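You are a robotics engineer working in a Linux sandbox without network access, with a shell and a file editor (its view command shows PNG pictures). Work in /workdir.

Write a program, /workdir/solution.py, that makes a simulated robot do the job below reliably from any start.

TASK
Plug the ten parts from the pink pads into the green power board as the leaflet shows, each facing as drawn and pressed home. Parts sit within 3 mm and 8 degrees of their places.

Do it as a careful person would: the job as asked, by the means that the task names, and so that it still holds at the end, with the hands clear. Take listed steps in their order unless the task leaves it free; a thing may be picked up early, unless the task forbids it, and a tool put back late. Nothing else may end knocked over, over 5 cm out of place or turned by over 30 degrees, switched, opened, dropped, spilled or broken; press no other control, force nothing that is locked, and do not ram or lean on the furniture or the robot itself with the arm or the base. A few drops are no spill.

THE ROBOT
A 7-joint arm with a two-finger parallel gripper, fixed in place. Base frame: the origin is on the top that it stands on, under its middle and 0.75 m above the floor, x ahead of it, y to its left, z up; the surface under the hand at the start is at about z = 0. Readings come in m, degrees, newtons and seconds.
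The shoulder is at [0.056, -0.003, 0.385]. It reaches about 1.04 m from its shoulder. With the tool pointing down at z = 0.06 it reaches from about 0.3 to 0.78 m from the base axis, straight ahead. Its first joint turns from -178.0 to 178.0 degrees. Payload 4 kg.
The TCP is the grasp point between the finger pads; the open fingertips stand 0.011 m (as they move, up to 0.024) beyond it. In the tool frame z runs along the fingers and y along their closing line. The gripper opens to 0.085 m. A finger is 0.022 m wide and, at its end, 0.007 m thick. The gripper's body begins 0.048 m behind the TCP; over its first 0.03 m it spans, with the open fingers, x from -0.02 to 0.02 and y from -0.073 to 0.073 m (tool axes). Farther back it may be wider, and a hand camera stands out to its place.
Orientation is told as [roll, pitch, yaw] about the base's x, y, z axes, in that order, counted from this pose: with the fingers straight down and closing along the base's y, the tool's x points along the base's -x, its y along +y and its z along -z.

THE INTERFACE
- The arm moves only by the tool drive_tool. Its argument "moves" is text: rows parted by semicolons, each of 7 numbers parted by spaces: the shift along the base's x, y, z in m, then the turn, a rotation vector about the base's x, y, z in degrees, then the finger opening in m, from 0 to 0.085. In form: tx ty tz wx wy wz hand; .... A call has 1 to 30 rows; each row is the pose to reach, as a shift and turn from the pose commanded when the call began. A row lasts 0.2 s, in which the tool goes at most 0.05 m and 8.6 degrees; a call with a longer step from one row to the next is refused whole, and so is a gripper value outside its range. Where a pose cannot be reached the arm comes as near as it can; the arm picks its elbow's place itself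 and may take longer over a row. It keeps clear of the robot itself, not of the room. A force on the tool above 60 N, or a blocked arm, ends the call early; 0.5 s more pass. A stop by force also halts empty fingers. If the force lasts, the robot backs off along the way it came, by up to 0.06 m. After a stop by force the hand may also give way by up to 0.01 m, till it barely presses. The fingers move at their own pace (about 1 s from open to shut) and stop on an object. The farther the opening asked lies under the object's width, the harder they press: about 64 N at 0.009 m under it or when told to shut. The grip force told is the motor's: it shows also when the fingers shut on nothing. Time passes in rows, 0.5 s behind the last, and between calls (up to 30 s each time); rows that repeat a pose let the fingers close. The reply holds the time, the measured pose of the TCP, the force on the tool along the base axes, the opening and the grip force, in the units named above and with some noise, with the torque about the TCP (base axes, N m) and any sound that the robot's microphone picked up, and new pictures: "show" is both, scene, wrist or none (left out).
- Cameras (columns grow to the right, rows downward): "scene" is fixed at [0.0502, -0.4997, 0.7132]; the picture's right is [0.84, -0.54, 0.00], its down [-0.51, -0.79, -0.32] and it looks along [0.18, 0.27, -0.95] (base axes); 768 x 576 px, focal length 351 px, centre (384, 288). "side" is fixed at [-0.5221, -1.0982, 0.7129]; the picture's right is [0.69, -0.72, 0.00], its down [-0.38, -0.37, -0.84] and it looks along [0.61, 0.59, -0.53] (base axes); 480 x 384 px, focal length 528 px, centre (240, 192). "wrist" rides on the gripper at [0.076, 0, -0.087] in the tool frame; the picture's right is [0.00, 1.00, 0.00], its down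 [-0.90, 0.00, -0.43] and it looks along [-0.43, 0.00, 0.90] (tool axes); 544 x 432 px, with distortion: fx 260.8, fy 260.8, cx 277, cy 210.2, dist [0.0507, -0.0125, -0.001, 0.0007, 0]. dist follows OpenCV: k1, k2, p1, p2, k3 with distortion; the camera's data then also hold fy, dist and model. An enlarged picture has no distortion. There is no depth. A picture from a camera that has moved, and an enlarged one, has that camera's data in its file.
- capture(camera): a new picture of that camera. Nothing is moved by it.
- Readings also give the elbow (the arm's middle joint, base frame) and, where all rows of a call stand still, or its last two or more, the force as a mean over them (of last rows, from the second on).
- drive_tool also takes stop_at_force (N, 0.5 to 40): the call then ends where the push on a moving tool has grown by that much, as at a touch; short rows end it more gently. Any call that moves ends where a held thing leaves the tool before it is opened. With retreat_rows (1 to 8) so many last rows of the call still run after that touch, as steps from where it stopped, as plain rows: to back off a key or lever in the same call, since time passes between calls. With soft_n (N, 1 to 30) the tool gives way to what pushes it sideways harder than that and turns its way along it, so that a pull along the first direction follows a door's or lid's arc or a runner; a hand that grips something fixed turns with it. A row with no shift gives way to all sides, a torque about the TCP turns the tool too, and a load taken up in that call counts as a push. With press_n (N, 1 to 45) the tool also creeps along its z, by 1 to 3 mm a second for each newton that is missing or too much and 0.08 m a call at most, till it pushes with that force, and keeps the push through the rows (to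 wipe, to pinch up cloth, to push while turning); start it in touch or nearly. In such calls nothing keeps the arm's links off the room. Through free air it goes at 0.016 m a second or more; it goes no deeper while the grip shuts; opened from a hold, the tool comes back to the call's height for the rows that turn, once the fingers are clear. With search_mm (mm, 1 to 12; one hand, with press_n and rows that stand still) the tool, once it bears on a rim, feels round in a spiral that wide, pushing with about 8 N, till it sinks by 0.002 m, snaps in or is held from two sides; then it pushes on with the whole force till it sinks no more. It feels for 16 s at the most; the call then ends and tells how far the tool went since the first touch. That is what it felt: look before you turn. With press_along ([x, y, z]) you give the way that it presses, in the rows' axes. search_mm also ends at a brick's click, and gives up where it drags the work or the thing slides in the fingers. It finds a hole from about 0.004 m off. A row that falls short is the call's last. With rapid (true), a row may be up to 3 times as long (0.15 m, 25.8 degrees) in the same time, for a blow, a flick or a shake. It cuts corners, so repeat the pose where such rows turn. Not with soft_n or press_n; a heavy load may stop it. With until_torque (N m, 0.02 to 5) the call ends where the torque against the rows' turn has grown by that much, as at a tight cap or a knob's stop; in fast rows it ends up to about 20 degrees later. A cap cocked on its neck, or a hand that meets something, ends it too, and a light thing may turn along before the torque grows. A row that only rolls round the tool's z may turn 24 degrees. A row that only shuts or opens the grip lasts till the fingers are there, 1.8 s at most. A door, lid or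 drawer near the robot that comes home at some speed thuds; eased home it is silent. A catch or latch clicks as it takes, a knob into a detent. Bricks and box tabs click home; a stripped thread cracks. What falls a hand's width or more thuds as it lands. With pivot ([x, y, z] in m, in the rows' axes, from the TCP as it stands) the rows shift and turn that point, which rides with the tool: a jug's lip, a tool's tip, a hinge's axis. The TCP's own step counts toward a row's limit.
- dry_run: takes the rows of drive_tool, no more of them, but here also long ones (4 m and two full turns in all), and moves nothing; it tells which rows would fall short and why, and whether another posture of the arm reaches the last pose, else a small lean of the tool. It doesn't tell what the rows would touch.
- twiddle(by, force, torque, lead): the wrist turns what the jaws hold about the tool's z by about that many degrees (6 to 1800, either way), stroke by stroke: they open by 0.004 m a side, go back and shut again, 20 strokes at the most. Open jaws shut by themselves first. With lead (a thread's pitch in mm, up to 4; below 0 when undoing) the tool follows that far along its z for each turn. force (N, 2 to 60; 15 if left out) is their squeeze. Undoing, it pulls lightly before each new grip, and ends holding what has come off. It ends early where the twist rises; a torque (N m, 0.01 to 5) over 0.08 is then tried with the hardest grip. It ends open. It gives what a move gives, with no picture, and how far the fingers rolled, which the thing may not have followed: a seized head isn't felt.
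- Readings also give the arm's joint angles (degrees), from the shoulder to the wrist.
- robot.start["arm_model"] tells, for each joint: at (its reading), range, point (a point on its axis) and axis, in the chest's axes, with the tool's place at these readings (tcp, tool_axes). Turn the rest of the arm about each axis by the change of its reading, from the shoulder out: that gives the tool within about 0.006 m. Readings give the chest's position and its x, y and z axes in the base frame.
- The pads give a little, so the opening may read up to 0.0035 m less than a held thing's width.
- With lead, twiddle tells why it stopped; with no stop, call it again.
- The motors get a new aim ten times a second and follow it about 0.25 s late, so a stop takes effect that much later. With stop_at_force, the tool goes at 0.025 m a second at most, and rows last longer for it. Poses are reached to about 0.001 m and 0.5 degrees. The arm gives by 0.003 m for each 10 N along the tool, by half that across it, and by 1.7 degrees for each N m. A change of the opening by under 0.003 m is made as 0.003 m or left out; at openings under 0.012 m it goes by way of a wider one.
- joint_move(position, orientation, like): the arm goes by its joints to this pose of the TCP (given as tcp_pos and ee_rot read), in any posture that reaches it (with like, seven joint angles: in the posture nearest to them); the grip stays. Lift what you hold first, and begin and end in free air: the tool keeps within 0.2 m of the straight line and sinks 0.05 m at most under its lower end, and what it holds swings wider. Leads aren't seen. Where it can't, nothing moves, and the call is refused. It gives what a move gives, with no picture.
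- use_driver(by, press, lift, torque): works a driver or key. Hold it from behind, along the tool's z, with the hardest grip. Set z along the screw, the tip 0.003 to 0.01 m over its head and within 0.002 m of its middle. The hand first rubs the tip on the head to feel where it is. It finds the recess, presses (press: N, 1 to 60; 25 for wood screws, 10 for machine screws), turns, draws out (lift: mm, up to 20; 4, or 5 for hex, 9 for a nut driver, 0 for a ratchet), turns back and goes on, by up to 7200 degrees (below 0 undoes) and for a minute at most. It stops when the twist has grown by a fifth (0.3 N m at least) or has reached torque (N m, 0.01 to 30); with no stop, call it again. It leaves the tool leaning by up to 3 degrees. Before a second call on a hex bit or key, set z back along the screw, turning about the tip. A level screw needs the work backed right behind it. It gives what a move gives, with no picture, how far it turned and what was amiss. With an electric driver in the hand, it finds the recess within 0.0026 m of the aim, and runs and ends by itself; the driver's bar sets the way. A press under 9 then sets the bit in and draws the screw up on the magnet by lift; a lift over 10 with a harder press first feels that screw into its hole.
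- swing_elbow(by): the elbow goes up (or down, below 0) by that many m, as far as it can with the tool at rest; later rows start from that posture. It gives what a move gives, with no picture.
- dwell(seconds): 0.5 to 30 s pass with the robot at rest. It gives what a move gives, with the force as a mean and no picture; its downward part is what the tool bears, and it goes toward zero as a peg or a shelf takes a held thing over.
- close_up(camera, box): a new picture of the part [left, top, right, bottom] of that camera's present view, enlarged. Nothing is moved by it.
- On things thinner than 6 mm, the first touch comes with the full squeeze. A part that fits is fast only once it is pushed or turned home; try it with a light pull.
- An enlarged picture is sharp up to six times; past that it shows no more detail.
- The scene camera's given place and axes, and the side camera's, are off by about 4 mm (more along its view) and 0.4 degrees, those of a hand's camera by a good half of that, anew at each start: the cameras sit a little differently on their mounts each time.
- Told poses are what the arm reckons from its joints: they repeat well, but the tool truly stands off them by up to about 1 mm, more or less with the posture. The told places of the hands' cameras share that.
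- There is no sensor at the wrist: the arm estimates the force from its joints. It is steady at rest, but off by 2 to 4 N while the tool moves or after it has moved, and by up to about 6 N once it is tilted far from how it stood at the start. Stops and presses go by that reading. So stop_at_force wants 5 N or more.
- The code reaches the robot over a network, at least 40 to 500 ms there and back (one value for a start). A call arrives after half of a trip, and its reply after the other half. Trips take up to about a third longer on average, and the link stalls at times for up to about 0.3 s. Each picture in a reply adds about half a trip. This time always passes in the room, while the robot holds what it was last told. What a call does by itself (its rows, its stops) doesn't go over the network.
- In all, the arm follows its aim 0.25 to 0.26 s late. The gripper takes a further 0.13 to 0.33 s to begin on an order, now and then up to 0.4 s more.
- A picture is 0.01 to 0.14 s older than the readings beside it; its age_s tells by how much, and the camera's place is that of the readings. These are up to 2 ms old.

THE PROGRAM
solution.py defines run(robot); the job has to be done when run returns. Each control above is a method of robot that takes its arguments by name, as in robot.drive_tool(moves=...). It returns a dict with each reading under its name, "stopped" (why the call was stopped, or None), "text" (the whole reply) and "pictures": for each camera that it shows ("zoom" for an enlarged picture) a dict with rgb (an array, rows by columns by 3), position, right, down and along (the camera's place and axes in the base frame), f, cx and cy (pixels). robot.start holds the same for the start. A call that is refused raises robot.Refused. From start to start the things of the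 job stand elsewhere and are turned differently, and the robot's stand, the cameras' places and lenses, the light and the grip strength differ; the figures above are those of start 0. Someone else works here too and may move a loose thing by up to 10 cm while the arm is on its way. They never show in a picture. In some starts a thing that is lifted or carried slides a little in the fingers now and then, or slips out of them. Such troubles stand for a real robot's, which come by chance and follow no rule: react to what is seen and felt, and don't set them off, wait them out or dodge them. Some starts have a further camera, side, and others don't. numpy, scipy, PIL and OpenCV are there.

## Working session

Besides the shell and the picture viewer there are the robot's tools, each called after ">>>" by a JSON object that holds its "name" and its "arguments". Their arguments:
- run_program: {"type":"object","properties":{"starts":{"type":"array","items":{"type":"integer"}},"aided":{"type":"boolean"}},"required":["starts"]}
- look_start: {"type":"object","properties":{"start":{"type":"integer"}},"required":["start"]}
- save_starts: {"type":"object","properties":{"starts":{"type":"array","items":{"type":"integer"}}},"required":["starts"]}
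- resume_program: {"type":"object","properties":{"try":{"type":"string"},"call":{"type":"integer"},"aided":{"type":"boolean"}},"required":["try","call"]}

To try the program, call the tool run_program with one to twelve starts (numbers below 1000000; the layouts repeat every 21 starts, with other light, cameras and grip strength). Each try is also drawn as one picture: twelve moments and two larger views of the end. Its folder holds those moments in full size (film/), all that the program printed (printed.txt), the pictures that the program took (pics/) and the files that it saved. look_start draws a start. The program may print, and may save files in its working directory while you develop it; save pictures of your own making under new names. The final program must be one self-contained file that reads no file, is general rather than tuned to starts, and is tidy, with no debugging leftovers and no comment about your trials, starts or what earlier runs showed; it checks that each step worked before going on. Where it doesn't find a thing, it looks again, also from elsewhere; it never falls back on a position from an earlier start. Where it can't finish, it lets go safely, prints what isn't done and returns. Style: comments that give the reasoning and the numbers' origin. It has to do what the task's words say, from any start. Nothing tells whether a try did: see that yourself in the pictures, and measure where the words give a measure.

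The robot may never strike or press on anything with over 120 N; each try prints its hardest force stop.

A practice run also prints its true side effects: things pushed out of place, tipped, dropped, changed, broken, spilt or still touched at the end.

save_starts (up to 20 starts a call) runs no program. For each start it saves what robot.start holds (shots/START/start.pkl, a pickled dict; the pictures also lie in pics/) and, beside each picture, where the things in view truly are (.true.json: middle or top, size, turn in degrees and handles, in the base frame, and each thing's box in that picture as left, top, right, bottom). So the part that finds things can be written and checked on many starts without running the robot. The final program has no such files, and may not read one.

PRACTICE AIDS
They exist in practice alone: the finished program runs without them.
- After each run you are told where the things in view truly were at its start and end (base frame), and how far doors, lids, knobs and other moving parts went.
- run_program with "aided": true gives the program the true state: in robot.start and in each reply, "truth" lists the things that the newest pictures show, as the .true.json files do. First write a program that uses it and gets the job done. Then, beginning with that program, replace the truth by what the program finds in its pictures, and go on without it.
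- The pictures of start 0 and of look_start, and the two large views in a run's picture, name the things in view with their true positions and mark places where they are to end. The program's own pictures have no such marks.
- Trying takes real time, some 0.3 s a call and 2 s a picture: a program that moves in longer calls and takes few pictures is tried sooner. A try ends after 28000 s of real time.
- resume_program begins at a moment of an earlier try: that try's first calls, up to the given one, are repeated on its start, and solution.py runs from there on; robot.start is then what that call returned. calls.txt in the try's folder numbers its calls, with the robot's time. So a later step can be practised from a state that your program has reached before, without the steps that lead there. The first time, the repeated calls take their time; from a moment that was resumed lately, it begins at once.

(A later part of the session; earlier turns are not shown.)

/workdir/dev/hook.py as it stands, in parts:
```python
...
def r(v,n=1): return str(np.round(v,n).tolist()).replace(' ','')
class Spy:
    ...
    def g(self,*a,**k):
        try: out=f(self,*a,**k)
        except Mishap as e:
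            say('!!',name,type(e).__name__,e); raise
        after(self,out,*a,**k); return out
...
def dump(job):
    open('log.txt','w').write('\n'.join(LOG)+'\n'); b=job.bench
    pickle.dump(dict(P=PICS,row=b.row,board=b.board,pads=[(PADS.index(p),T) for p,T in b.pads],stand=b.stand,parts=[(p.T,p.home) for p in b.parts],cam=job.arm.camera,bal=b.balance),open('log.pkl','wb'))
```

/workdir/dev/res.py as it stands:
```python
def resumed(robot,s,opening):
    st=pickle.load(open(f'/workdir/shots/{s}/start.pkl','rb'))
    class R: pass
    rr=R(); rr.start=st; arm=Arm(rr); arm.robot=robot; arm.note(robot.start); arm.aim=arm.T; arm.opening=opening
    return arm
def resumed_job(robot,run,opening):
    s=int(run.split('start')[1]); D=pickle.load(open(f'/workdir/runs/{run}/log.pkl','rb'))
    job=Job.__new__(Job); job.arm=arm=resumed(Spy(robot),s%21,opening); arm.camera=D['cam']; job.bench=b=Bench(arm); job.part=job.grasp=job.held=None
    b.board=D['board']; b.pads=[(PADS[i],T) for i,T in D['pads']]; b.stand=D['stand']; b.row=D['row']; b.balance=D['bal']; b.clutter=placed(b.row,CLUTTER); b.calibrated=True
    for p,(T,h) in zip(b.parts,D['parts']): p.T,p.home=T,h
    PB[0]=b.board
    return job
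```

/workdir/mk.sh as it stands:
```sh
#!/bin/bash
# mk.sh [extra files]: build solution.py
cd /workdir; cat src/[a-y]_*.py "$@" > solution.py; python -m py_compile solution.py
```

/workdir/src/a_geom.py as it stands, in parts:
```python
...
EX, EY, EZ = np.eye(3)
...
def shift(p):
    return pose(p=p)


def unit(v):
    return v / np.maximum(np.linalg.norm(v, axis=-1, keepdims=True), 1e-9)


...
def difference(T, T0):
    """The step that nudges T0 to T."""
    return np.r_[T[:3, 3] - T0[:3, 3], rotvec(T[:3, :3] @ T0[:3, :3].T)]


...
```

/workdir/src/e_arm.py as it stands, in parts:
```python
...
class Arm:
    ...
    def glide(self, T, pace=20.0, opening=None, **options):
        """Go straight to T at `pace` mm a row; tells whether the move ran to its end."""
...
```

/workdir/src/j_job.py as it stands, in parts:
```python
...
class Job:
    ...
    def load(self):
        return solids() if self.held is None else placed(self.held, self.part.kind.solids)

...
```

```bash
cd /workdir && cat dev/data.py | head -40; grep -v "glide\|grip .* -> \|done$\|  board \|  pad " runs/030*/log.txt | cut -c1-190 | head -150
```

```text
exec(open('/workdir/dev/lib.py').read())
KIND={'controller module':CONTROLLER,'display module':DISPLAY,'driver module':DRIVER,'radio module':RADIO,'relay':RELAY,'red blade fuse':RED_FUSE,'blue blade fuse':BLUE_FUSE,'terminal plug':PLUG}
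RUNS={1:'012',3:'012',2:'013',4:'013',7:'013',8:'013',16:'013',17:'013'}
def load(s):
    L,tr,sc=pickle.load(open(f'/workdir/runs/{RUNS[s]}_start{s}/log.pkl','rb'))
    b=[x for x in tr if x['name']=='power board'][0]; T=pose(turn(EZ,b['yaw']),np.r_[np.array(b['centre'][:2])*1e3,22]); G=[]
    for l in L[:4]:
        v=View(l['z'],l['T0']@CAMERA); Tk,q=fit(BOARD,T,[v],(6,4,2.5,1.2,.6)); G.append((inv(v.T)@Tk,v.T))
    def res(x):
        X=nudged(np.eye(4),x[:6]); B=nudged(T,np.r_[x[6:8],0,0,0,x[8]])
        return np.r_[np.ravel([difference(g[1]@X@g[0],B)/([.3]*3+[.003]*3) for g in G]),x[:6]/([2.5]*3+[.004]*3)]
    o=least_squares(res,np.zeros(9)); cam=CAMERA@nudged(np.eye(4),o.x[:6]); B=nudged(T,np.r_[o.x[6:8],0,0,0,o.x[8]])
    groups={}
    for l in L: groups.setdefault((l['tag'][0],tuple(l['tag'][1])),[]).append(View(l['z'],l['T0']@cam))
    px=[]
    for (n,c),V in groups.items():
        if n=='pad':
            for v in V:
                P=np.array(c)+np.dstack([*np.meshgrid(np.arange(-45,45,3.),np.arange(-45,45,3.)),np.full((30,30),-4.)]); px.append(sample(v.rgb,v.project(P)).reshape(-1,3))
    pink=np.median(np.concatenate(px),0)
    return groups,tr,np.array(PINK)/pink,B,o
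def layout(s):
    seen={}
    for k in (s%21,s%21+21):
      for c in ['scene','wrist','side']:
        f=f'/workdir/shots/{k}/pics/000_{c}.true.json'
        if os.path.exists(f):
          for x in json.load(open(f))['things']:
            if 'size' in x: seen.setdefault((x['name'],tuple(np.round(x['centre'],2))),x)
    return list(seen.values())
def padpose(s,name):
    x=[x for x in layout(s) if x['name']==name]
    return pose(turn(EZ,x[0]['yaw']),np.r_[np.array(x[0]['centre'][:2])*1e3,0]) if x else None
[22] board [41.8,-427.4,22.0] -92.5
[33] spot missing []
[39] inspect controller (MCU) True 1.00/0.87 [96.7,-186.6,16.8]
[40] PLAN controller (MCU) at [96.7,-186.6,16.8] tilt0 dir w45.7 bite4.1 ax0 lean 45/45 camup tip [-0.8,0.9,1.4]
[63]   held [-0.1,-0.1,-0.5] [-0.6,-1.5,-0.6] 0.75 grip 45.5 42N
[66]   held [-0.0,-0.0,-0.4] [-0.8,-0.8,-0.9] 0.70 grip 45.5 42N
[69]   held [-0.1,0.0,-0.5] [-1.1,-1.8,-1.0] 0.74 grip 45.5 42N
[82]   PUSH controller (MCU) (-0.6,-0.2)5.9@3 4.4@6 4.1@11 2.9@14 2.2@18 1.8@23 (-0.1,-0.3)-1.3@21 SNAP
[87]   shows_home controller (MCU) True 0.74 [0.2,0.0,-0.2,-0.1,1.0,0.4]
[92] inspect display (DISPLAY) True 0.89/0.80 [90.3,-260.7,16.9]
[93] PLAN display (DISPLAY) at [90.3,-260.7,16.9] tilt1 dir w34.0 bite6.2 ax0 lean 11/10 camup tip [0.0,0.8,-1.2]
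[111]   held [-0.1,-0.1,0.2] [0.1,-0.6,-0.1] 0.68 grip 33.9 37N
[115]   held [-0.2,0.0,0.1] [-0.3,-1.0,-0.7] 0.69 grip 33.9 38N
[118]   held [-0.2,0.1,0.1] [-0.5,-1.0,-0.7] 0.67 grip 33.9 37N
[128]   PUSH display (DISPLAY) (0.7,0.0)6.2@4 5.7@9 5.6@15 5.6@21 no 0
[129]   held [-0.3,-0.0,0.0] [-0.3,-1.5,-0.5] 0.66 grip 33.9 38N
[132]   held [-0.4,-0.0,-0.0] [-0.2,-1.7,-0.5] 0.66 grip 33.9 37N
[143]   PUSH display (DISPLAY) (0.5,-0.3)6.1@4 5.7@9 5.1@13 4.9@19 4.6@24 no 0
[144]   held [-0.4,0.1,-0.0] [-0.6,-2.1,-0.8] 0.68 grip 33.9 38N
[147]   held [-0.4,0.1,-0.0] [-0.7,-2.0,-0.8] 0.67 grip 33.9 37N
[158]   PUSH display (DISPLAY) (0.4,0.5)5.9@3 4.9@7 4.5@12 4.5@18 4.2@23 no 0
[159]   held [-0.6,-0.1,-0.2] [-0.4,-2.4,-0.4] 0.68 grip 33.9 37N
[162]   held [-0.6,-0.1,-0.2] [-0.3,-2.5,-0.5] 0.67 grip 33.9 37N
[176]   PUSH display (DISPLAY) (-0.1,-0.2)6.0@4 5.4@8 4.9@13 4.5@18 3.6@21 3.2@26 2.6@31 (0.4,0.1)-0.7@29 SNAP
[181]   shows_home display (DISPLAY) True 0.75 [0.2,0.1,-0.2,1.0,-0.3,-0.3]
[186] inspect driver (DRIVE A) True 0.84/0.82 [34.2,-259.1,17.4]
[187] PLAN driver (DRIVE A) at [34.2,-259.1,17.4] tilt0 dir w11.4 bite9.4 ax1 lean 5/5 camdn tip [1.7,0.0,5.6]
[204]   held [-0.0,-0.2,0.2] [0.3,-0.0,0.2] 0.66 grip 11.2 42N
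[207]   held [0.0,-0.3,0.2] [0.4,0.3,0.2] 0.66 grip 11.2 42N
[210]   held [-0.0,-0.2,0.2] [0.2,-0.0,0.3] 0.66 grip 11.2 42N
[223]   PUSH driver (DRIVE A) (-0.3,-0.1)5.8@3 5.3@8 4.8@12 4.6@18 3.3@21 2.8@25 (0.3,-0.0)-0.5@23 SNAP
[228]   shows_home driver (DRIVE A) True 0.79 [0.3,0.0,0.0,-0.1,0.5,0.1]
[233] inspect driver (DRIVE B) True 0.83/0.83 [43.3,-175.5,16.7]
[234] PLAN driver (DRIVE B) at [43.3,-175.5,16.7] tilt0 dir w11.0 bite6.5 ax0 lean 15/15 camup tip [2.0,-0.0,9.7]
[252]   held [-0.5,-0.2,-0.1] [0.1,-0.5,0.1] 0.65 grip 10.9 36N
[253] REFUSED joint_move it found no way there; nothing moved
[258]   held [-0.5,-0.3,-0.1] [0.3,-0.5,0.6] 0.65 grip 10.9 36N
[261]   held [-0.4,-0.4,-0.1] [0.3,-0.4,1.3] 0.60 grip 10.9 36N
[273]   PUSH driver (DRIVE B) (0.2,-0.1)5.4@2 5.1@7 5.0@13 4.3@17 2.3@18 (0.5,-0.2)-0.5@17 SNAP
[278]   shows_home driver (DRIVE B) True 0.78 [0.3,0.0,0.0,0.1,0.1,0.8]
[283] inspect radio (RADIO) True 0.75/0.79 [-11.7,-215.4,16.8]
[284] PLAN radio (RADIO) at [-11.7,-215.4,16.8] tilt5 dir w20.0 bite11.0 ax0 lean 15/10 camup tip [0.0,2.7,7.0]
[300]   held [0.1,-0.6,-0.3] [-0.5,-0.6,-0.2] 0.59 grip 19.9 38N
[306]   held [-18.3,-0.4,-3.1] [0.3,-29.8,0.1] 0.43 grip 19.9 38N
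[309]   held [-18.3,-0.1,-3.1] [1.4,-29.7,0.4] 0.64 grip 19.9 38N
[320]   PUSH radio (RADIO) (-0.1,-0.0)5.2@1 2.7@1 0.3@1 -2.2@1 -5.0@-0 no -0
[321]   held [-16.5,0.2,-5.7] [2.2,-30.0,0.6] 0.63 grip 19.9 39N
[324]   held [-16.5,0.5,-5.0] [2.4,-29.2,0.7] 0.56 grip 19.9 38N
[335]   PUSH radio (RADIO) (-0.0,0.0)5.0@1 2.6@1 0.3@1 -2.1@1 -4.4@2 no 2
[336]   held [-16.7,0.5,-5.2] [1.9,-29.3,1.2] 0.59 grip 19.9 39N
[339]   held [-16.7,0.2,-5.2] [0.8,-30.0,0.5] 0.63 grip 19.9 38N
[350]   PUSH radio (RADIO) (-0.2,-0.3)5.3@2 2.0@-0 -0.3@-0 -2.7@-0 -4.6@1 no 1
[351]   held [-16.9,0.3,-5.3] [1.4,-29.4,0.6] 0.60 grip 19.9 38N
[354]   held [-19.0,0.5,-2.7] [2.4,-30.2,0.9] 0.67 grip 19.9 39N
[365]   PUSH radio (RADIO) (-0.1,0.0)4.8@0 2.5@1 -0.2@-0 -2.3@1 -5.0@-0 no -0
[366]   held [-19.1,0.6,-5.7] [2.3,-33.5,1.1] 0.63 grip 19.9 38N
[369]   held [-18.8,0.4,-5.5] [1.6,-33.0,0.7] 0.60 grip 19.9 39N
[380]   PUSH radio (RADIO) (0.7,-0.2)5.4@2 2.3@0 0.4@1 -2.5@0 -4.3@2 no 2
[381]   held [-20.2,0.4,0.3] [1.5,-28.3,0.8] 0.51 grip 19.9 39N
[384]   held [-19.5,0.0,-1.0] [-0.1,-29.0,-0.0] 0.55 grip 19.9 38N
[395]   PUSH radio (RADIO) (-1.2,0.3)4.8@1 1.9@-1 -0.1@0 -2.1@1 -4.7@1 no 1
[396]   held [-23.9,0.2,0.4] [0.5,-33.2,0.2] 0.64 grip 19.9 38N
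[399]   held [-23.2,-0.2,2.3] [-0.7,-30.3,-0.3] 0.76 grip 19.9 39N
[410]   PUSH radio (RADIO) (-0.7,-1.0)4.7@0 2.4@0 0.4@1 -2.5@0 -4.6@1 no 1
[411]   held [-24.9,-0.2,4.0] [-0.9,-30.5,-0.5] 0.78 grip 19.9 39N
[414]   held [-25.4,-0.4,5.3] [-1.5,-29.7,-0.6] 0.72 grip 19.9 38N
[425]   PUSH radio (RADIO) (-0.1,1.4)4.6@-0 2.8@1 0.2@1 -2.4@0 -4.4@1 no 1
[426]   held [-25.4,-0.3,5.2] [-1.1,-29.8,-0.5] 0.53 grip 19.9 38N
[427] !! insert Mishap the pins of the radio (RADIO) do not find the socket
[432]   held [-25.4,-0.3,5.2] [-1.2,-29.9,-0.5] 0.54 grip 19.9 39N
[439] recovered
[454] board [42.1,-427.5,22.0] -92.5
[465] spot missing []
[471] inspect radio (RADIO) True 0.75/0.77 [73.3,-218.0,8.8]
[472] PLAN radio (RADIO) at [73.3,-218.0,8.8] tilt91 dir w20.0 bite2.8 ax0 lean 51/40 camdn tip [0.0,6.1,18.1]
[473] !! pick Mishap the place is out of reach
[475] recovered
[489] board [42.2,-427.3,22.0] -92.5
[499] spot missing ['radio (RADIO)']
[505] inspect radio (RADIO) True 0.54/0.77 [73.3,-218.0,8.4]
[506] PLAN radio (RADIO) at [73.3,-218.0,8.4] tilt92 dir w20.0 bite2.8 ax0 lean 52/40 camdn tip [0.0,6.1,5.6]
[521]   held [-0.3,-0.3,0.4] [0.3,1.5,-0.1] 0.67 grip 19.9 39N
[529]   held [-0.2,-0.3,0.4] [0.3,1.0,-0.1] 0.71 grip 19.9 39N
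[532]   held [-0.2,-0.3,0.4] [0.3,0.7,0.0] 0.65 grip 19.9 40N
[544]   PUSH radio (RADIO) (0.7,0.7)5.6@2 4.6@6 4.1@10 2.6@13 2.2@17 (0.5,0.2)-0.3@17 SNAP
[549]   shows_home radio (RADIO) True 0.75 [0.2,-0.3,0.1,1.3,0.1,-0.0]
[556] inspect relay (RELAY 1) True 0.51/0.80 [37.6,-572.9,14.3]
[557] PLAN relay (RELAY 1) at [37.6,-572.9,14.3] tilt102 TWO w21.7 bite7.7 ax0 lean 14/20 camup tip [0.0,-1.3,12.5]
[575]   held [-1.5,-0.2,-0.6] [0.1,-0.4,0.2] 0.66 grip 22.0 48N
[587] inspect relay (RELAY 1) True 0.63/0.81 [76.5,-218.4,13.6]
[588] PLAN relay (RELAY 1) at [76.5,-218.4,13.6] tilt91 dir w21.7 bite6.8 ax0 lean 51/40 camdn tip [0.0,2.1,14.5]
[604]   held [-0.4,-0.2,0.6] [-0.0,0.3,0.5] 0.75 grip 22.0 39N
[612]   held [-0.5,-0.1,0.5] [-0.0,-1.1,-0.2] 0.72 grip 22.0 39N
[615]   held [-0.4,-0.1,0.6] [-0.0,-1.3,-0.4] 0.50 grip 22.0 40N
[629]   PUSH relay (RELAY 1) (-0.0,-0.1)7.7@2 6.3@5 6.2@10 5.6@15 4.6@18 4.2@23 3.6@28 (0.1,-0.2)-0.6@23 SNAP
[634]   shows_home relay (RELAY 1) True 0.79 [-0.1,-0.0,0.1,0.5,0.1,0.0]
[641] inspect relay (RELAY 2) True 0.44/0.77 [106.4,-689.2,16.9]
[642] PLAN relay (RELAY 2) at [106.4,-689.2,16.9] tilt0 dir w21.7 bite10.6 ax0 lean 5/5 camdn tip [0.0,-0.6,4.7]
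[659]   held [-0.7,-0.3,1.3] [-0.3,1.8,0.2] 0.76 grip 22.0 48N
[663]   held [-0.8,-0.3,1.3] [-0.1,1.3,0.3] 0.75 grip 22.0 48N
[666]   held [-0.8,-0.4,1.3] [-0.0,1.3,0.3] 0.75 grip 22.0 48N
[681]   PUSH relay (RELAY 2) (0.2,-0.4)7.0@1 6.0@4 4.8@7 4.8@13 4.4@18 4.0@23 2.9@26 2.5@31 (0.0,-1.0)-1.7@27 SNAP
[686]   shows_home relay (RELAY 2) True 0.87 [0.1,-0.0,0.1,-0.4,-0.3,-0.2]
[691] inspect blue fuse (15 A) True 0.83/0.87 [108.7,-576.7,8.0]
[692] PLAN blue fuse (15 A) at [108.7,-576.7,8.0] tilt87 TWO w19.1 bite2.8 ax0 lean 23/24 camup tip [0.0,2.1,19.7]
[713]   held [-0.1,-0.2,3.2] [-0.0,2.9,-0.0] 0.84 grip 19.2 40N
[724] inspect blue fuse (15 A) True 0.64/0.88 [70.5,-217.3,8.0]
[725] PLAN blue fuse (15 A) at [70.5,-217.3,8.0] tilt87 dir w19.1 bite3.8 ax0 lean 52/35 camdn tip [0.0,5.6,5.3]
[741] !! pick Mishap the fingers did not close on the blue fuse (15 A) as they should
[743] recovered
[759] board [42.3,-427.6,22.0] -92.4
[770] spot missing []
[776] inspect blue fuse (15 A) True 0.71/0.90 [75.9,-218.7,8.1]
[777] PLAN blue fuse (15 A) at [75.9,-218.7,8.1] tilt87 dir w19.1 bite3.8 ax0 lean 52/35 camdn tip [0.0,5.6,5.3]
[790]   held [-0.4,-0.3,0.6] [0.2,-0.1,-0.1] 0.80 grip 19.2 40N
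[796]   held [-0.4,-0.3,0.6] [0.6,0.8,0.0] 0.75 grip 19.2 40N
[799]   held [-0.4,-0.3,0.6] [0.9,1.0,0.2] 0.80 grip 19.2 40N
[812]   PUSH blue fuse (15 A) (-0.3,-0.2)6.3@3 5.6@7 4.7@11 4.5@16 4.6@22 2.6@23 (0.3,0.1)-0.5@21 SNAP
[817]   shows_home blue fuse (15 A) True 0.82 [0.3,0.1,0.1,0.8,0.2,0.3]
[822] inspect red fuse (10 A) True 0.83/0.74 [52.0,-688.5,16.4]
[823] PLAN red fuse (10 A) at [52.0,-688.5,16.4] tilt0 dir w5.2 bite8.6 ax1 lean 0/0 camdn tip [0.0,0.0,3.9]
[824] !! travel Mishap no clear way for the arm
[824] !! pick Mishap no clear way for the arm
[826] recovered
[834] recovered
[848] board [42.4,-427.6,22.0] -92.4
[857] spot missing []
[862] inspect red fuse (10 A) True 0.83/0.72 [52.0,-688.5,16.8]
[863] PLAN red fuse (10 A) at [52.0,-688.5,16.8] tilt0 dir w19.1 bite8.6 ax0 lean 0/0 camdn tip [0.0,-0.0,3.9]
[882]   held [0.3,-0.0,-0.1] [0.7,0.2,0.7] 0.79 grip 18.9 39N
[886]   held [0.3,-0.0,-0.1] [1.1,0.4,0.9] 0.76 grip 18.9 40N
[889]   held [0.2,-0.0,-0.1] [1.3,0.3,1.1] 0.79 grip 18.9 39N
[900]   PUSH red fuse (10 A) (0.8,-0.1)6.3@3 5.7@8 5.4@13 5.4@19 5.4@25 no 0
[901]   held [0.3,-0.0,-0.1] [1.4,0.5,1.3] 0.75 grip 18.9 39N
[904]   held [0.1,-0.0,-0.1] [1.4,-0.4,1.3] 0.77 grip 18.9 39N
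[915]   PUSH red fuse (10 A) (0.5,-0.2)6.6@4 5.7@8 5.2@12 5.1@18 5.1@24 no 0
[916]   held [0.2,-0.0,-0.1] [1.5,0.3,1.4] 0.75 grip 18.9 39N
[919]   held [0.1,-0.0,-0.1] [1.5,-0.4,1.4] 0.76 grip 18.9 39N
[930]   PUSH red fuse (10 A) (0.6,0.8)6.4@3 5.5@7 5.0@12 5.0@18 5.0@24 no 0
[931]   held [-0.2,-0.0,-0.3] [1.5,-2.4,1.6] 0.72 grip 18.9 39N
[934]   held [-0.3,-0.0,-0.4] [1.6,-3.4,1.4] 0.77 grip 18.9 39N
[945]   PUSH red fuse (10 A) (0.1,-0.3)6.4@3 5.9@8 5.1@12 5.0@18 4.9@23 no 0
[946]   held [-0.2,-0.0,-0.3] [1.5,-2.6,1.7] 0.69 grip 18.9 40N
[949]   held [-0.3,-0.0,-0.4] [1.6,-2.7,1.4] 0.74 grip 18.9 39N
[964]   PUSH red fuse (10 A) (-0.9,0.1)7.0@5 6.2@9 5.7@13 5.3@18 5.1@24 3.9@27 3.4@32 3.4@38 (0.9,-0.1)-0.7@33 SNAP
[969]   shows_home red fuse (10 A) True 0.81 [0.1,0.1,-0.0,1.2,0.3,0.8]
[973] inspect terminal plug (POWER) True 0.85/0.85 [0.4,-735.1,8.5]
[974] PLAN terminal plug (POWER) at [0.4,-735.1,8.5] tilt82 dir w21.0 bite6.2 ax0 lean 43/40 camup tip [0.0,4.1,6.7]
[989]   held [0.5,-0.0,0.3] [0.1,0.5,-0.3] 0.80 grip 20.6 38N
[993]   held [0.5,0.2,0.3] [0.5,0.6,0.1] 0.83 grip 20.6 39N
```

```bash
cd /workdir && grep -n "" runs/030*/calls.txt | sed -n '119,128p;890,900p' | cut -c1-260
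```

```text
119:119 178.8 s drive_tool
120:120 179.8 s drive_tool
121:121 180.8 s drive_tool
122:122 181.9 s drive_tool
123:123 182.9 s drive_tool
124:124 184.2 s drive_tool
125:125 185.4 s drive_tool
126:126 186.7 s drive_tool
127:127 187.9 s drive_tool
128:128 189.4 s drive_tool
890:890 1256.7 s drive_tool
891:891 1257.8 s drive_tool
892:892 1258.8 s drive_tool
893:893 1259.9 s drive_tool
894:894 1260.9 s drive_tool
895:895 1262.4 s drive_tool
896:896 1263.6 s drive_tool
897:897 1264.9 s drive_tool
898:898 1266.1 s drive_tool
899:899 1267.4 s drive_tool
900:900 1269.0 s drive_tool
```

```bash
cd /workdir && cat > dev/ex10.py <<'E'
def run(robot):
    job=resumed_job(robot,'030_start2',25.0); arm=job.arm
    T0=shift(8*EZ)@arm.T; arm.glide(T0); rad=unit(T0[:3,3]*[1,1,0]); A=np.array([np.cross(EZ,rad),rad,EZ]); out=[]
    for k in range(3):
        arm.glide(T0); L=[]
        for s in list(np.arange(1,6)*.4)+list(2-np.arange(1,11)*.4)+list(-2+np.arange(1,6)*.4):
            arm.glide(shift(s*A[k])@T0); L.append(np.r_[s,A@(arm.T[:3,3]-T0[:3,3]-s*A[k])])
        L=np.array(L); print('axis',k)
        for j in range(3): print(' ',' '.join('%d'%round(10*v) for v in L[:,1+j]))
    for n in range(4):
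        arm.robot.drive_tool(moves='0 0 0 0 0 0 0.025'); 
        arm.glide(arm.aim); print(r(A@(arm.T[:3,3]-T0[:3,3]),2),end=' ')
E
./mk.sh dev/hook.py dev/res.py dev/ex10.py
```

```text
(no output)
```

>>> {"name": "resume_program", "arguments": {"try": "030_start2", "call": 118}}

```text
start 2: the program ran to its end; ended at 252 s after 72 calls; force stops 0; side effects: pb display is still touched; picture: runs/031_start2/film.png
truly, at the start (base frame, m): power board middle [0.042, -0.427, 0.016], turned -92.0 degrees; controller module middle [0.097, -0.186, 0.018], turned -92.0 degrees; display module middle [0.09, -0.26, 0.018], turned -2.0 degrees; driver module middle [0.043, -0.175, 0.022], turned -2.0 degrees; driver module middle [0.034, -0.259, 0.022], turned -92.0 degrees; radio module middle [-0.013, -0.215, 0.03], turned -92.0 degrees; relay middle [0.043, -0.567, 0.013], turned 135.0 degrees; relay middle [0.106, -0.689, 0.025], turned -1.0 degrees; red blade fuse middle [0.052, -0.688, 0.02], turned -91.0 degrees; blue blade fuse middle [0.108, -0.579, 0.008], turned -1.0 degrees; terminal plug middle [0.004, -0.733, 0.009], turned 124.0 degrees; relay pad middle [0.057, -0.646, 0.009], turned -91.0 degrees; pin header offcut middle [0.176, -0.361, 0.001], turned -110.0 degrees; module pad middle [0.044, -0.217, 0.011], turned -92.0 degrees; lamp circuit board middle [0.225, -0.42, 0.011], turned -99.0 degrees; pliers middle [0.208, -0.583, 0.008], turned -73.0 degrees
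truly, at the end (base frame, m): power board middle [0.042, -0.427, 0.016], turned -92.0 degrees; controller module middle [0.075, -0.366, 0.032], turned -92.0 degrees; display module middle [0.017, -0.365, 0.054], turned -93.0 degrees; driver module middle [0.043, -0.175, 0.022], turned -2.0 degrees; driver module middle [0.034, -0.259, 0.022], turned -92.0 degrees; radio module middle [-0.014, -0.215, 0.03], turned -92.0 degrees; relay middle [0.043, -0.567, 0.013], turned 135.0 degrees; relay middle [0.106, -0.689, 0.025], turned -1.0 degrees; red blade fuse middle [0.052, -0.688, 0.02], turned -91.0 degrees; blue blade fuse middle [0.108, -0.579, 0.008], turned -1.0 degrees; terminal plug middle [0.004, -0.733, 0.009], turned 124.0 degrees; module pad middle [0.044, -0.217, 0.011], turned -92.0 degrees; solder reel middle [0.215, -0.325, 0.011], turned -90.0 degrees; lamp circuit board middle [0.225, -0.42, 0.011], turned -99.0 degrees; pliers middle [0.208, -0.583, 0.008], turned -73.0 degrees; pin header offcut middle [0.273, -0.481, 0.001], turned -60.0 degrees
axis 0
  -7 2 -2 3 0 3 -3 0 4 -3 1 5 1 5 3 0 0 -4 0 -4
  3 -3 -3 6 5 5 -3 -2 -2 3 3 3 -4 -3 9 7 -3 -3 2 2
  -1 -2 -3 -2 -2 -2 -4 -4 -4 -4 -3 -3 -4 -4 7 6 6 5 5 5
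axis 1
  -4 6 -1 -1 -1 -1 -1 -1 4 -3 -2 -1 5 5 3 2 -3 -3 5 -2
  -2 -1 2 -2 -6 -2 2 6 3 1 3 6 2 6 3 -1 4 0 1 3
  5 5 2 3 2 2 2 2 4 3 3 1 1 0 1 0 -4 -3 -1 0
axis 2
  -2 -1 -1 -1 -1 -1 -1 1 1 -1 -1 -1 -1 -1 -1 -1 -1 -1 -1 -1
  3 3 3 3 3 3 3 2 3 4 5 5 3 4 4 3 4 5 4 4
  -3 -2 -6 2 -2 2 6 -1 3 -5 1 5 -3 2 6 2 -2 4 -2 -5
[-0.11,0.4,-0.5] [-0.11,0.4,-0.5] [-0.11,0.4,-0.5] [-0.11,0.4,-0.5]
```

```bash
cd /workdir && cat > dev/ex10.py <<'E'
def run(robot):
    job=resumed_job(robot,'030_start2',25.0); arm=job.arm
    T0=shift(8*EZ)@arm.T; arm.glide(T0); L=[]; g=np.random.default_rng(1)
    P=g.uniform(-2,2,(110,3))*[1,1,0]; P=np.concatenate([P,P[g.permutation(110)[:20]],g.uniform(-2,2,(40,3))*[0,0,1.5]])
    for p in P:
        arm.glide(shift(p)@T0); L.append((p,difference(arm.T,T0),arm.q))
    rep=arm.robot.drive_tool(moves='0 0 0 0 0 0 0.025'); print(rep['tcp_pos'],rep['ee_rot'],rep['joint angles'])
    pickle.dump((T0,L),open('log.pkl','wb'))
E
./mk.sh dev/hook.py dev/res.py dev/ex10.py
```

```text
(no output)
```

>>> {"name": "resume_program", "arguments": {"try": "030_start2", "call": 118}}

```text
start 2: the program ran to its end; ended at 358 s after 172 calls; force stops 0; side effects: pb display is still touched; picture: runs/032_start2/film.png
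truly, at the start (base frame, m): power board middle [0.042, -0.427, 0.016], turned -92.0 degrees; controller module middle [0.097, -0.186, 0.018], turned -92.0 degrees; display module middle [0.09, -0.26, 0.018], turned -2.0 degrees; driver module middle [0.043, -0.175, 0.022], turned -2.0 degrees; driver module middle [0.034, -0.259, 0.022], turned -92.0 degrees; radio module middle [-0.013, -0.215, 0.03], turned -92.0 degrees; relay middle [0.043, -0.567, 0.013], turned 135.0 degrees; relay middle [0.106, -0.689, 0.025], turned -1.0 degrees; red blade fuse middle [0.052, -0.688, 0.02], turned -91.0 degrees; blue blade fuse middle [0.108, -0.579, 0.008], turned -1.0 degrees; terminal plug middle [0.004, -0.733, 0.009], turned 124.0 degrees; relay pad middle [0.057, -0.646, 0.009], turned -91.0 degrees; pin header offcut middle [0.176, -0.361, 0.001], turned -110.0 degrees; module pad middle [0.044, -0.217, 0.011], turned -92.0 degrees; lamp circuit board middle [0.225, -0.42, 0.011], turned -99.0 degrees; pliers middle [0.208, -0.583, 0.008], turned -73.0 degrees
truly, at the end (base frame, m): power board middle [0.042, -0.427, 0.016], turned -92.0 degrees; controller module middle [0.075, -0.366, 0.032], turned -92.0 degrees; display module middle [0.017, -0.364, 0.055], turned -93.0 degrees; driver module middle [0.043, -0.175, 0.022], turned -2.0 degrees; driver module middle [0.034, -0.259, 0.022], turned -92.0 degrees; radio module middle [-0.014, -0.215, 0.03], turned -92.0 degrees; relay middle [0.043, -0.567, 0.013], turned 135.0 degrees; relay middle [0.106, -0.689, 0.025], turned -1.0 degrees; red blade fuse middle [0.052, -0.688, 0.02], turned -91.0 degrees; blue blade fuse middle [0.108, -0.579, 0.008], turned -1.0 degrees; terminal plug middle [0.004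, -0.733, 0.009], turned 124.0 degrees; module pad middle [0.044, -0.217, 0.011], turned -92.0 degrees; solder reel middle [0.215, -0.325, 0.011], turned -90.0 degrees; lamp circuit board middle [0.225, -0.42, 0.011], turned -99.0 degrees; pliers middle [0.208, -0.583, 0.008], turned -73.0 degrees; pin header offcut middle [0.273, -0.481, 0.001], turned -60.0 degrees
[0.0137, -0.3647, 0.076] [-0.3, 10.9, 177.1] [-122.2, 47.8, -22.4, 119.5, 18.7, 18.8, 85.5]
```

```bash
cd /workdir && python -c "
import pickle,numpy as np,cv2
T0,L=pickle.load(open('runs/032_start2/log.pkl','rb'))
im=np.full((620,1240,3),255,np.uint8)
f=lambda p,o=0:(int(310+o+p[0]*105),int(310-p[1]*105))
for i,(p,d,q) in enumerate(L[:130]):
    cv2.line(im,f(p),f(d),(170,170,170),1,cv2.LINE_AA); cv2.circle(im,f(d),4,(0,0,255) if i<110 else (255,0,0),-1); cv2.circle(im,f(p),2,(0,120,0),-1)
for p,d,q in L[130:]: cv2.circle(im,f((p[2]*.8,d[2]*.8),620),4,(0,0,0),-1)
cv2.imwrite('pics/m1.png',im)
D=np.array([np.r_[d[:3]-p,np.degrees(d[3:])] for p,d,q in L]); print(D.mean(0).round(2),D.std(0).round(2))
for p,d,q in L[110:122]:
    j=[k for k in range(110) if (L[k][0]==p).all()][0]; print(np.round(d[:3]-L[j][1][:3],1),end='')
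"
```

```text
[ 0.25 -0.03 -0.2   0.    0.   -0.  ] [0.25 0.32 0.32 0.   0.01 0.  ]
[-0.5  0.1  0.1][ 0.5 -0.4  0.3][ 0.1  0.1 -0.4][ 0.4 -0.6  0.1][0.3 0.5 0. ][-0.3 -0.2 -0.9][ 0.2  1.  -0.3][ 0.1 -0.4  0.1][0.8 0.2 0.2][ 0.3 -0.3  0.7][-0.1  0.4  0.3][0.  0.  0.7]
```

View /workdir/pics/m1.png

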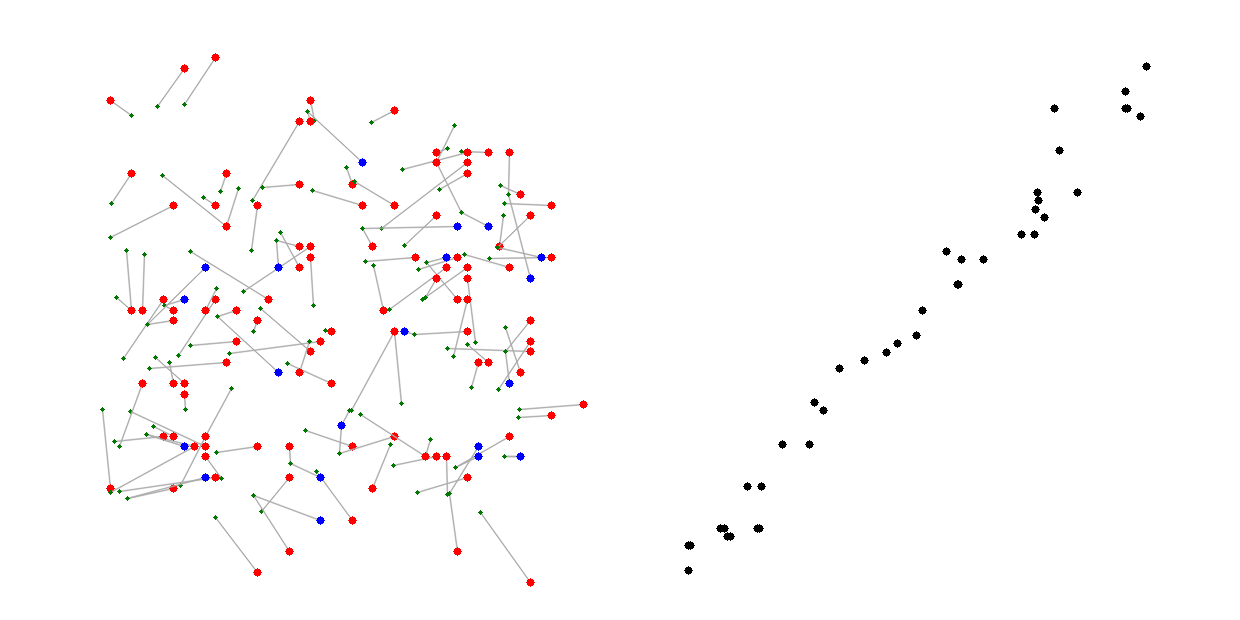

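```bash
cd /workdir && python -c "
import pickle,numpy as np,cv2
T0,L=pickle.load(open('runs/032_start2/log.pkl','rb'))
P=np.array([l[0] for l in L]); D=np.array([l[1][:3] for l in L]); b=(D-P).mean(0)
need=P[1:]+b-D[:-1]; got=D[1:]-D[:-1]; n=np.linalg.norm(need,axis=1); g=np.linalg.norm(got,axis=1)
al=((got-need)*need).sum(1)/n; ac=np.linalg.norm(got-need-al[:,None]*need/n[:,None],axis=1)
im=np.full((520,1300,3),255,np.uint8)
for i in range(len(n)):
    c=(0,0,255) if i<129 else (255,0,0)
    cv2.circle(im,(int(10+n[i]*110),int(510-g[i]*100)),3,c,-1); cv2.circle(im,(int(660+n[i]*110),int(510-ac[i]*400)),3,c,-1)
for k in range(6): cv2.line(im,(10+k*110,0),(10+k*110,520),(200,200,200)); cv2.line(im,(0,510-k*100),(600,510-k*100),(200,200,200)); cv2.line(im,(660+k*110,0),(660+k*110,520),(200,200,200))
cv2.imwrite('pics/m1.png',im); print(al.std(),ac.std(),ac.mean())
"
```

```text
0.3304254399430129 0.1917977811774675 0.33895801598869757
```

View /workdir/pics/m1.png

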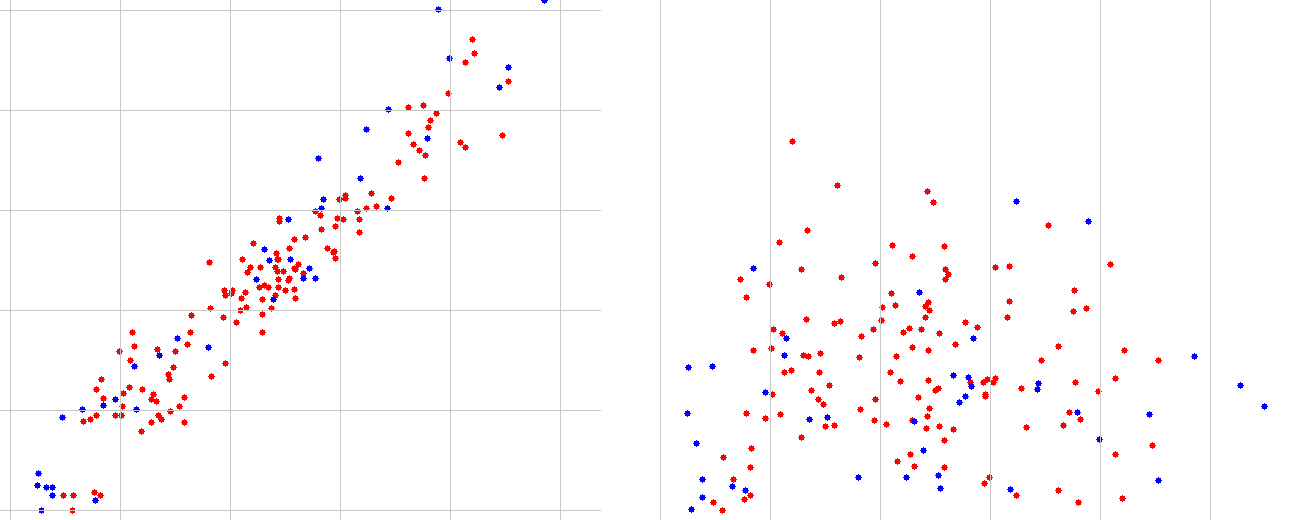

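```bash
cd /workdir && python -c "
import pickle,numpy as np,cv2
T0,L=pickle.load(open('runs/032_start2/log.pkl','rb'))
P=np.array([l[0] for l in L]); D=np.array([l[1][:3] for l in L]); E=D-P; got=D[1:]-D[:-1]
im=np.full((440,1320,3),255,np.uint8); g=np.random.default_rng(0)
for o in(220,660,1100): cv2.line(im,(o,0),(o,440),(200,200,200))
cv2.line(im,(0,220),(1320,220),(200,200,200))
for i,e in enumerate(E):
    c=(0,0,255) if i<130 else (255,0,0)
    cv2.circle(im,(int(220+e[0]*190),int(220-e[1]*190)),3,c,-1); cv2.circle(im,(int(660+e[1]*190),int(220-e[2]*190)),3,c,-1)
    if i: cv2.circle(im,(int(1100+got[i-1][0]*70),int(220-got[i-1][1]*70)),3,c,-1)
cv2.imwrite('pics/m1.png',im); print(T0.round(2)); print(E[:40,2].round(1)); print(E[130:].T.round(1))
"
```

```text
[[ 9.800e-01 -5.000e-02  1.900e-01  1.330e+01]
 [-5.000e-02 -1.000e+00 -0.000e+00 -3.645e+02]
 [ 1.900e-01 -1.000e-02 -9.800e-01  7.550e+01]
 [ 0.000e+00  0.000e+00  0.000e+00  1.000e+00]]
[-0.4 -0.4 -0.3 -0.3 -0.7 -0.5 -0.5 -0.4 -0.5 -0.7  0.4  0.  -0.2 -0.2
  0.  -0.1 -0.4 -0.3 -0.4 -0.2 -0.2  0.  -0.5 -0.5 -0.4 -0.7 -0.3 -0.7
 -0.3 -0.4 -0.3 -0.5 -0.1 -0.1 -0.3 -0.7 -0.5 -0.7  0.5  0.6]
[[ 0.8  0.5  0.5  0.5  0.3  0.2  0.3  0.5  0.2  0.1  0.2  0.1  0.3  0.4
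   0.2  0.3  0.3  0.2  0.2  0.   0.1  0.   0.   0.   0.   0.   0.1  0.1
   0.3  0.1  0.   0.   0.   0.   0.1  0.   0.2  0.4  0.3  0.3]
 [ 0.  -0.1  0.   0.   0.  -0.1 -0.1 -0.2  0.  -0.3 -0.6 -0.5 -0.1 -0.3
  -0.1 -0.1 -0.4 -0.2 -0.1  0.1 -0.8 -0.2 -0.3  0.  -0.2  0.1  0.3 -0.1
   0.2 -0.2 -0.3 -0.6 -0.3 -0.3 -0.4 -0.2 -0.2 -0.2 -0.2 -0.3]
 [-0.2 -0.3 -0.2 -0.3 -0.2 -0.5 -0.1  0.2 -0.3 -0.   0.  -0.2 -0.1  0.4
  -0.  -0.6  0.1  0.1 -0.1  0.3  0.3 -0.3  0.  -0.2  0.1  0.5  0.2  0.3
  -0.4  0.  -0.1  0.9  0.2  0.4  0.1  0.1  0.1 -0.   0.  -0. ]]
```

View /workdir/pics/m1.png

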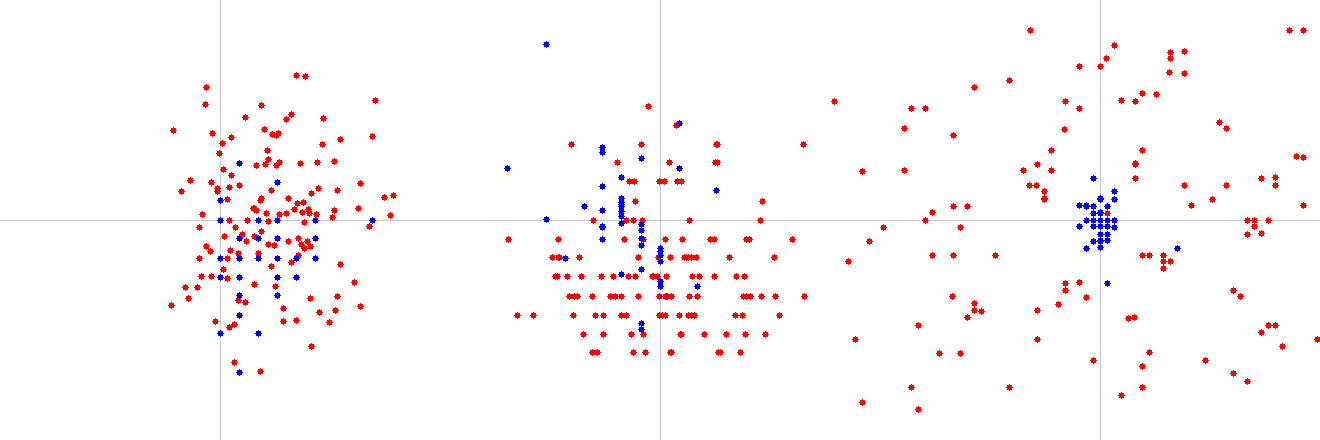

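```bash
cd /workdir && python -c "
import pickle,numpy as np,cv2
T0,L=pickle.load(open('runs/032_start2/log.pkl','rb'))
a=np.radians(-33); A=np.array([[np.cos(a),np.sin(a),0],[-np.sin(a),np.cos(a),0],[0,0,1]])
P=np.array([l[0] for l in L])@A.T; D=np.array([l[1][:3] for l in L])@A.T; b=(D-P).mean(0)
need=P[1:]+b-D[:-1]; got=D[1:]-D[:-1]
im=np.full((500,1300,3),255,np.uint8)
for k in range(6): cv2.line(im,(10+k*120,0),(10+k*120,520),(200,200,200)); cv2.line(im,(0,440-k*90),(640,440-k*90),(200,200,200))
for k,c in enumerate([(0,0,255),(0,160,0),(255,0,0)]):
  for i in range(len(need)):
    s=np.sign(need[i,k]); cv2.circle(im,(int(10+abs(need[i,k])*120),int(440-s*got[i,k]*90)),3,c,-1)
for i in range(130):
    e=D[i]-P[i]-b; cv2.circle(im,(int(980+e[0]*250),int(250-e[1]*250)),3,(0,0,0),-1)
cv2.imwrite('pics/m1.png',im)
"
```

```text
(no output)
```

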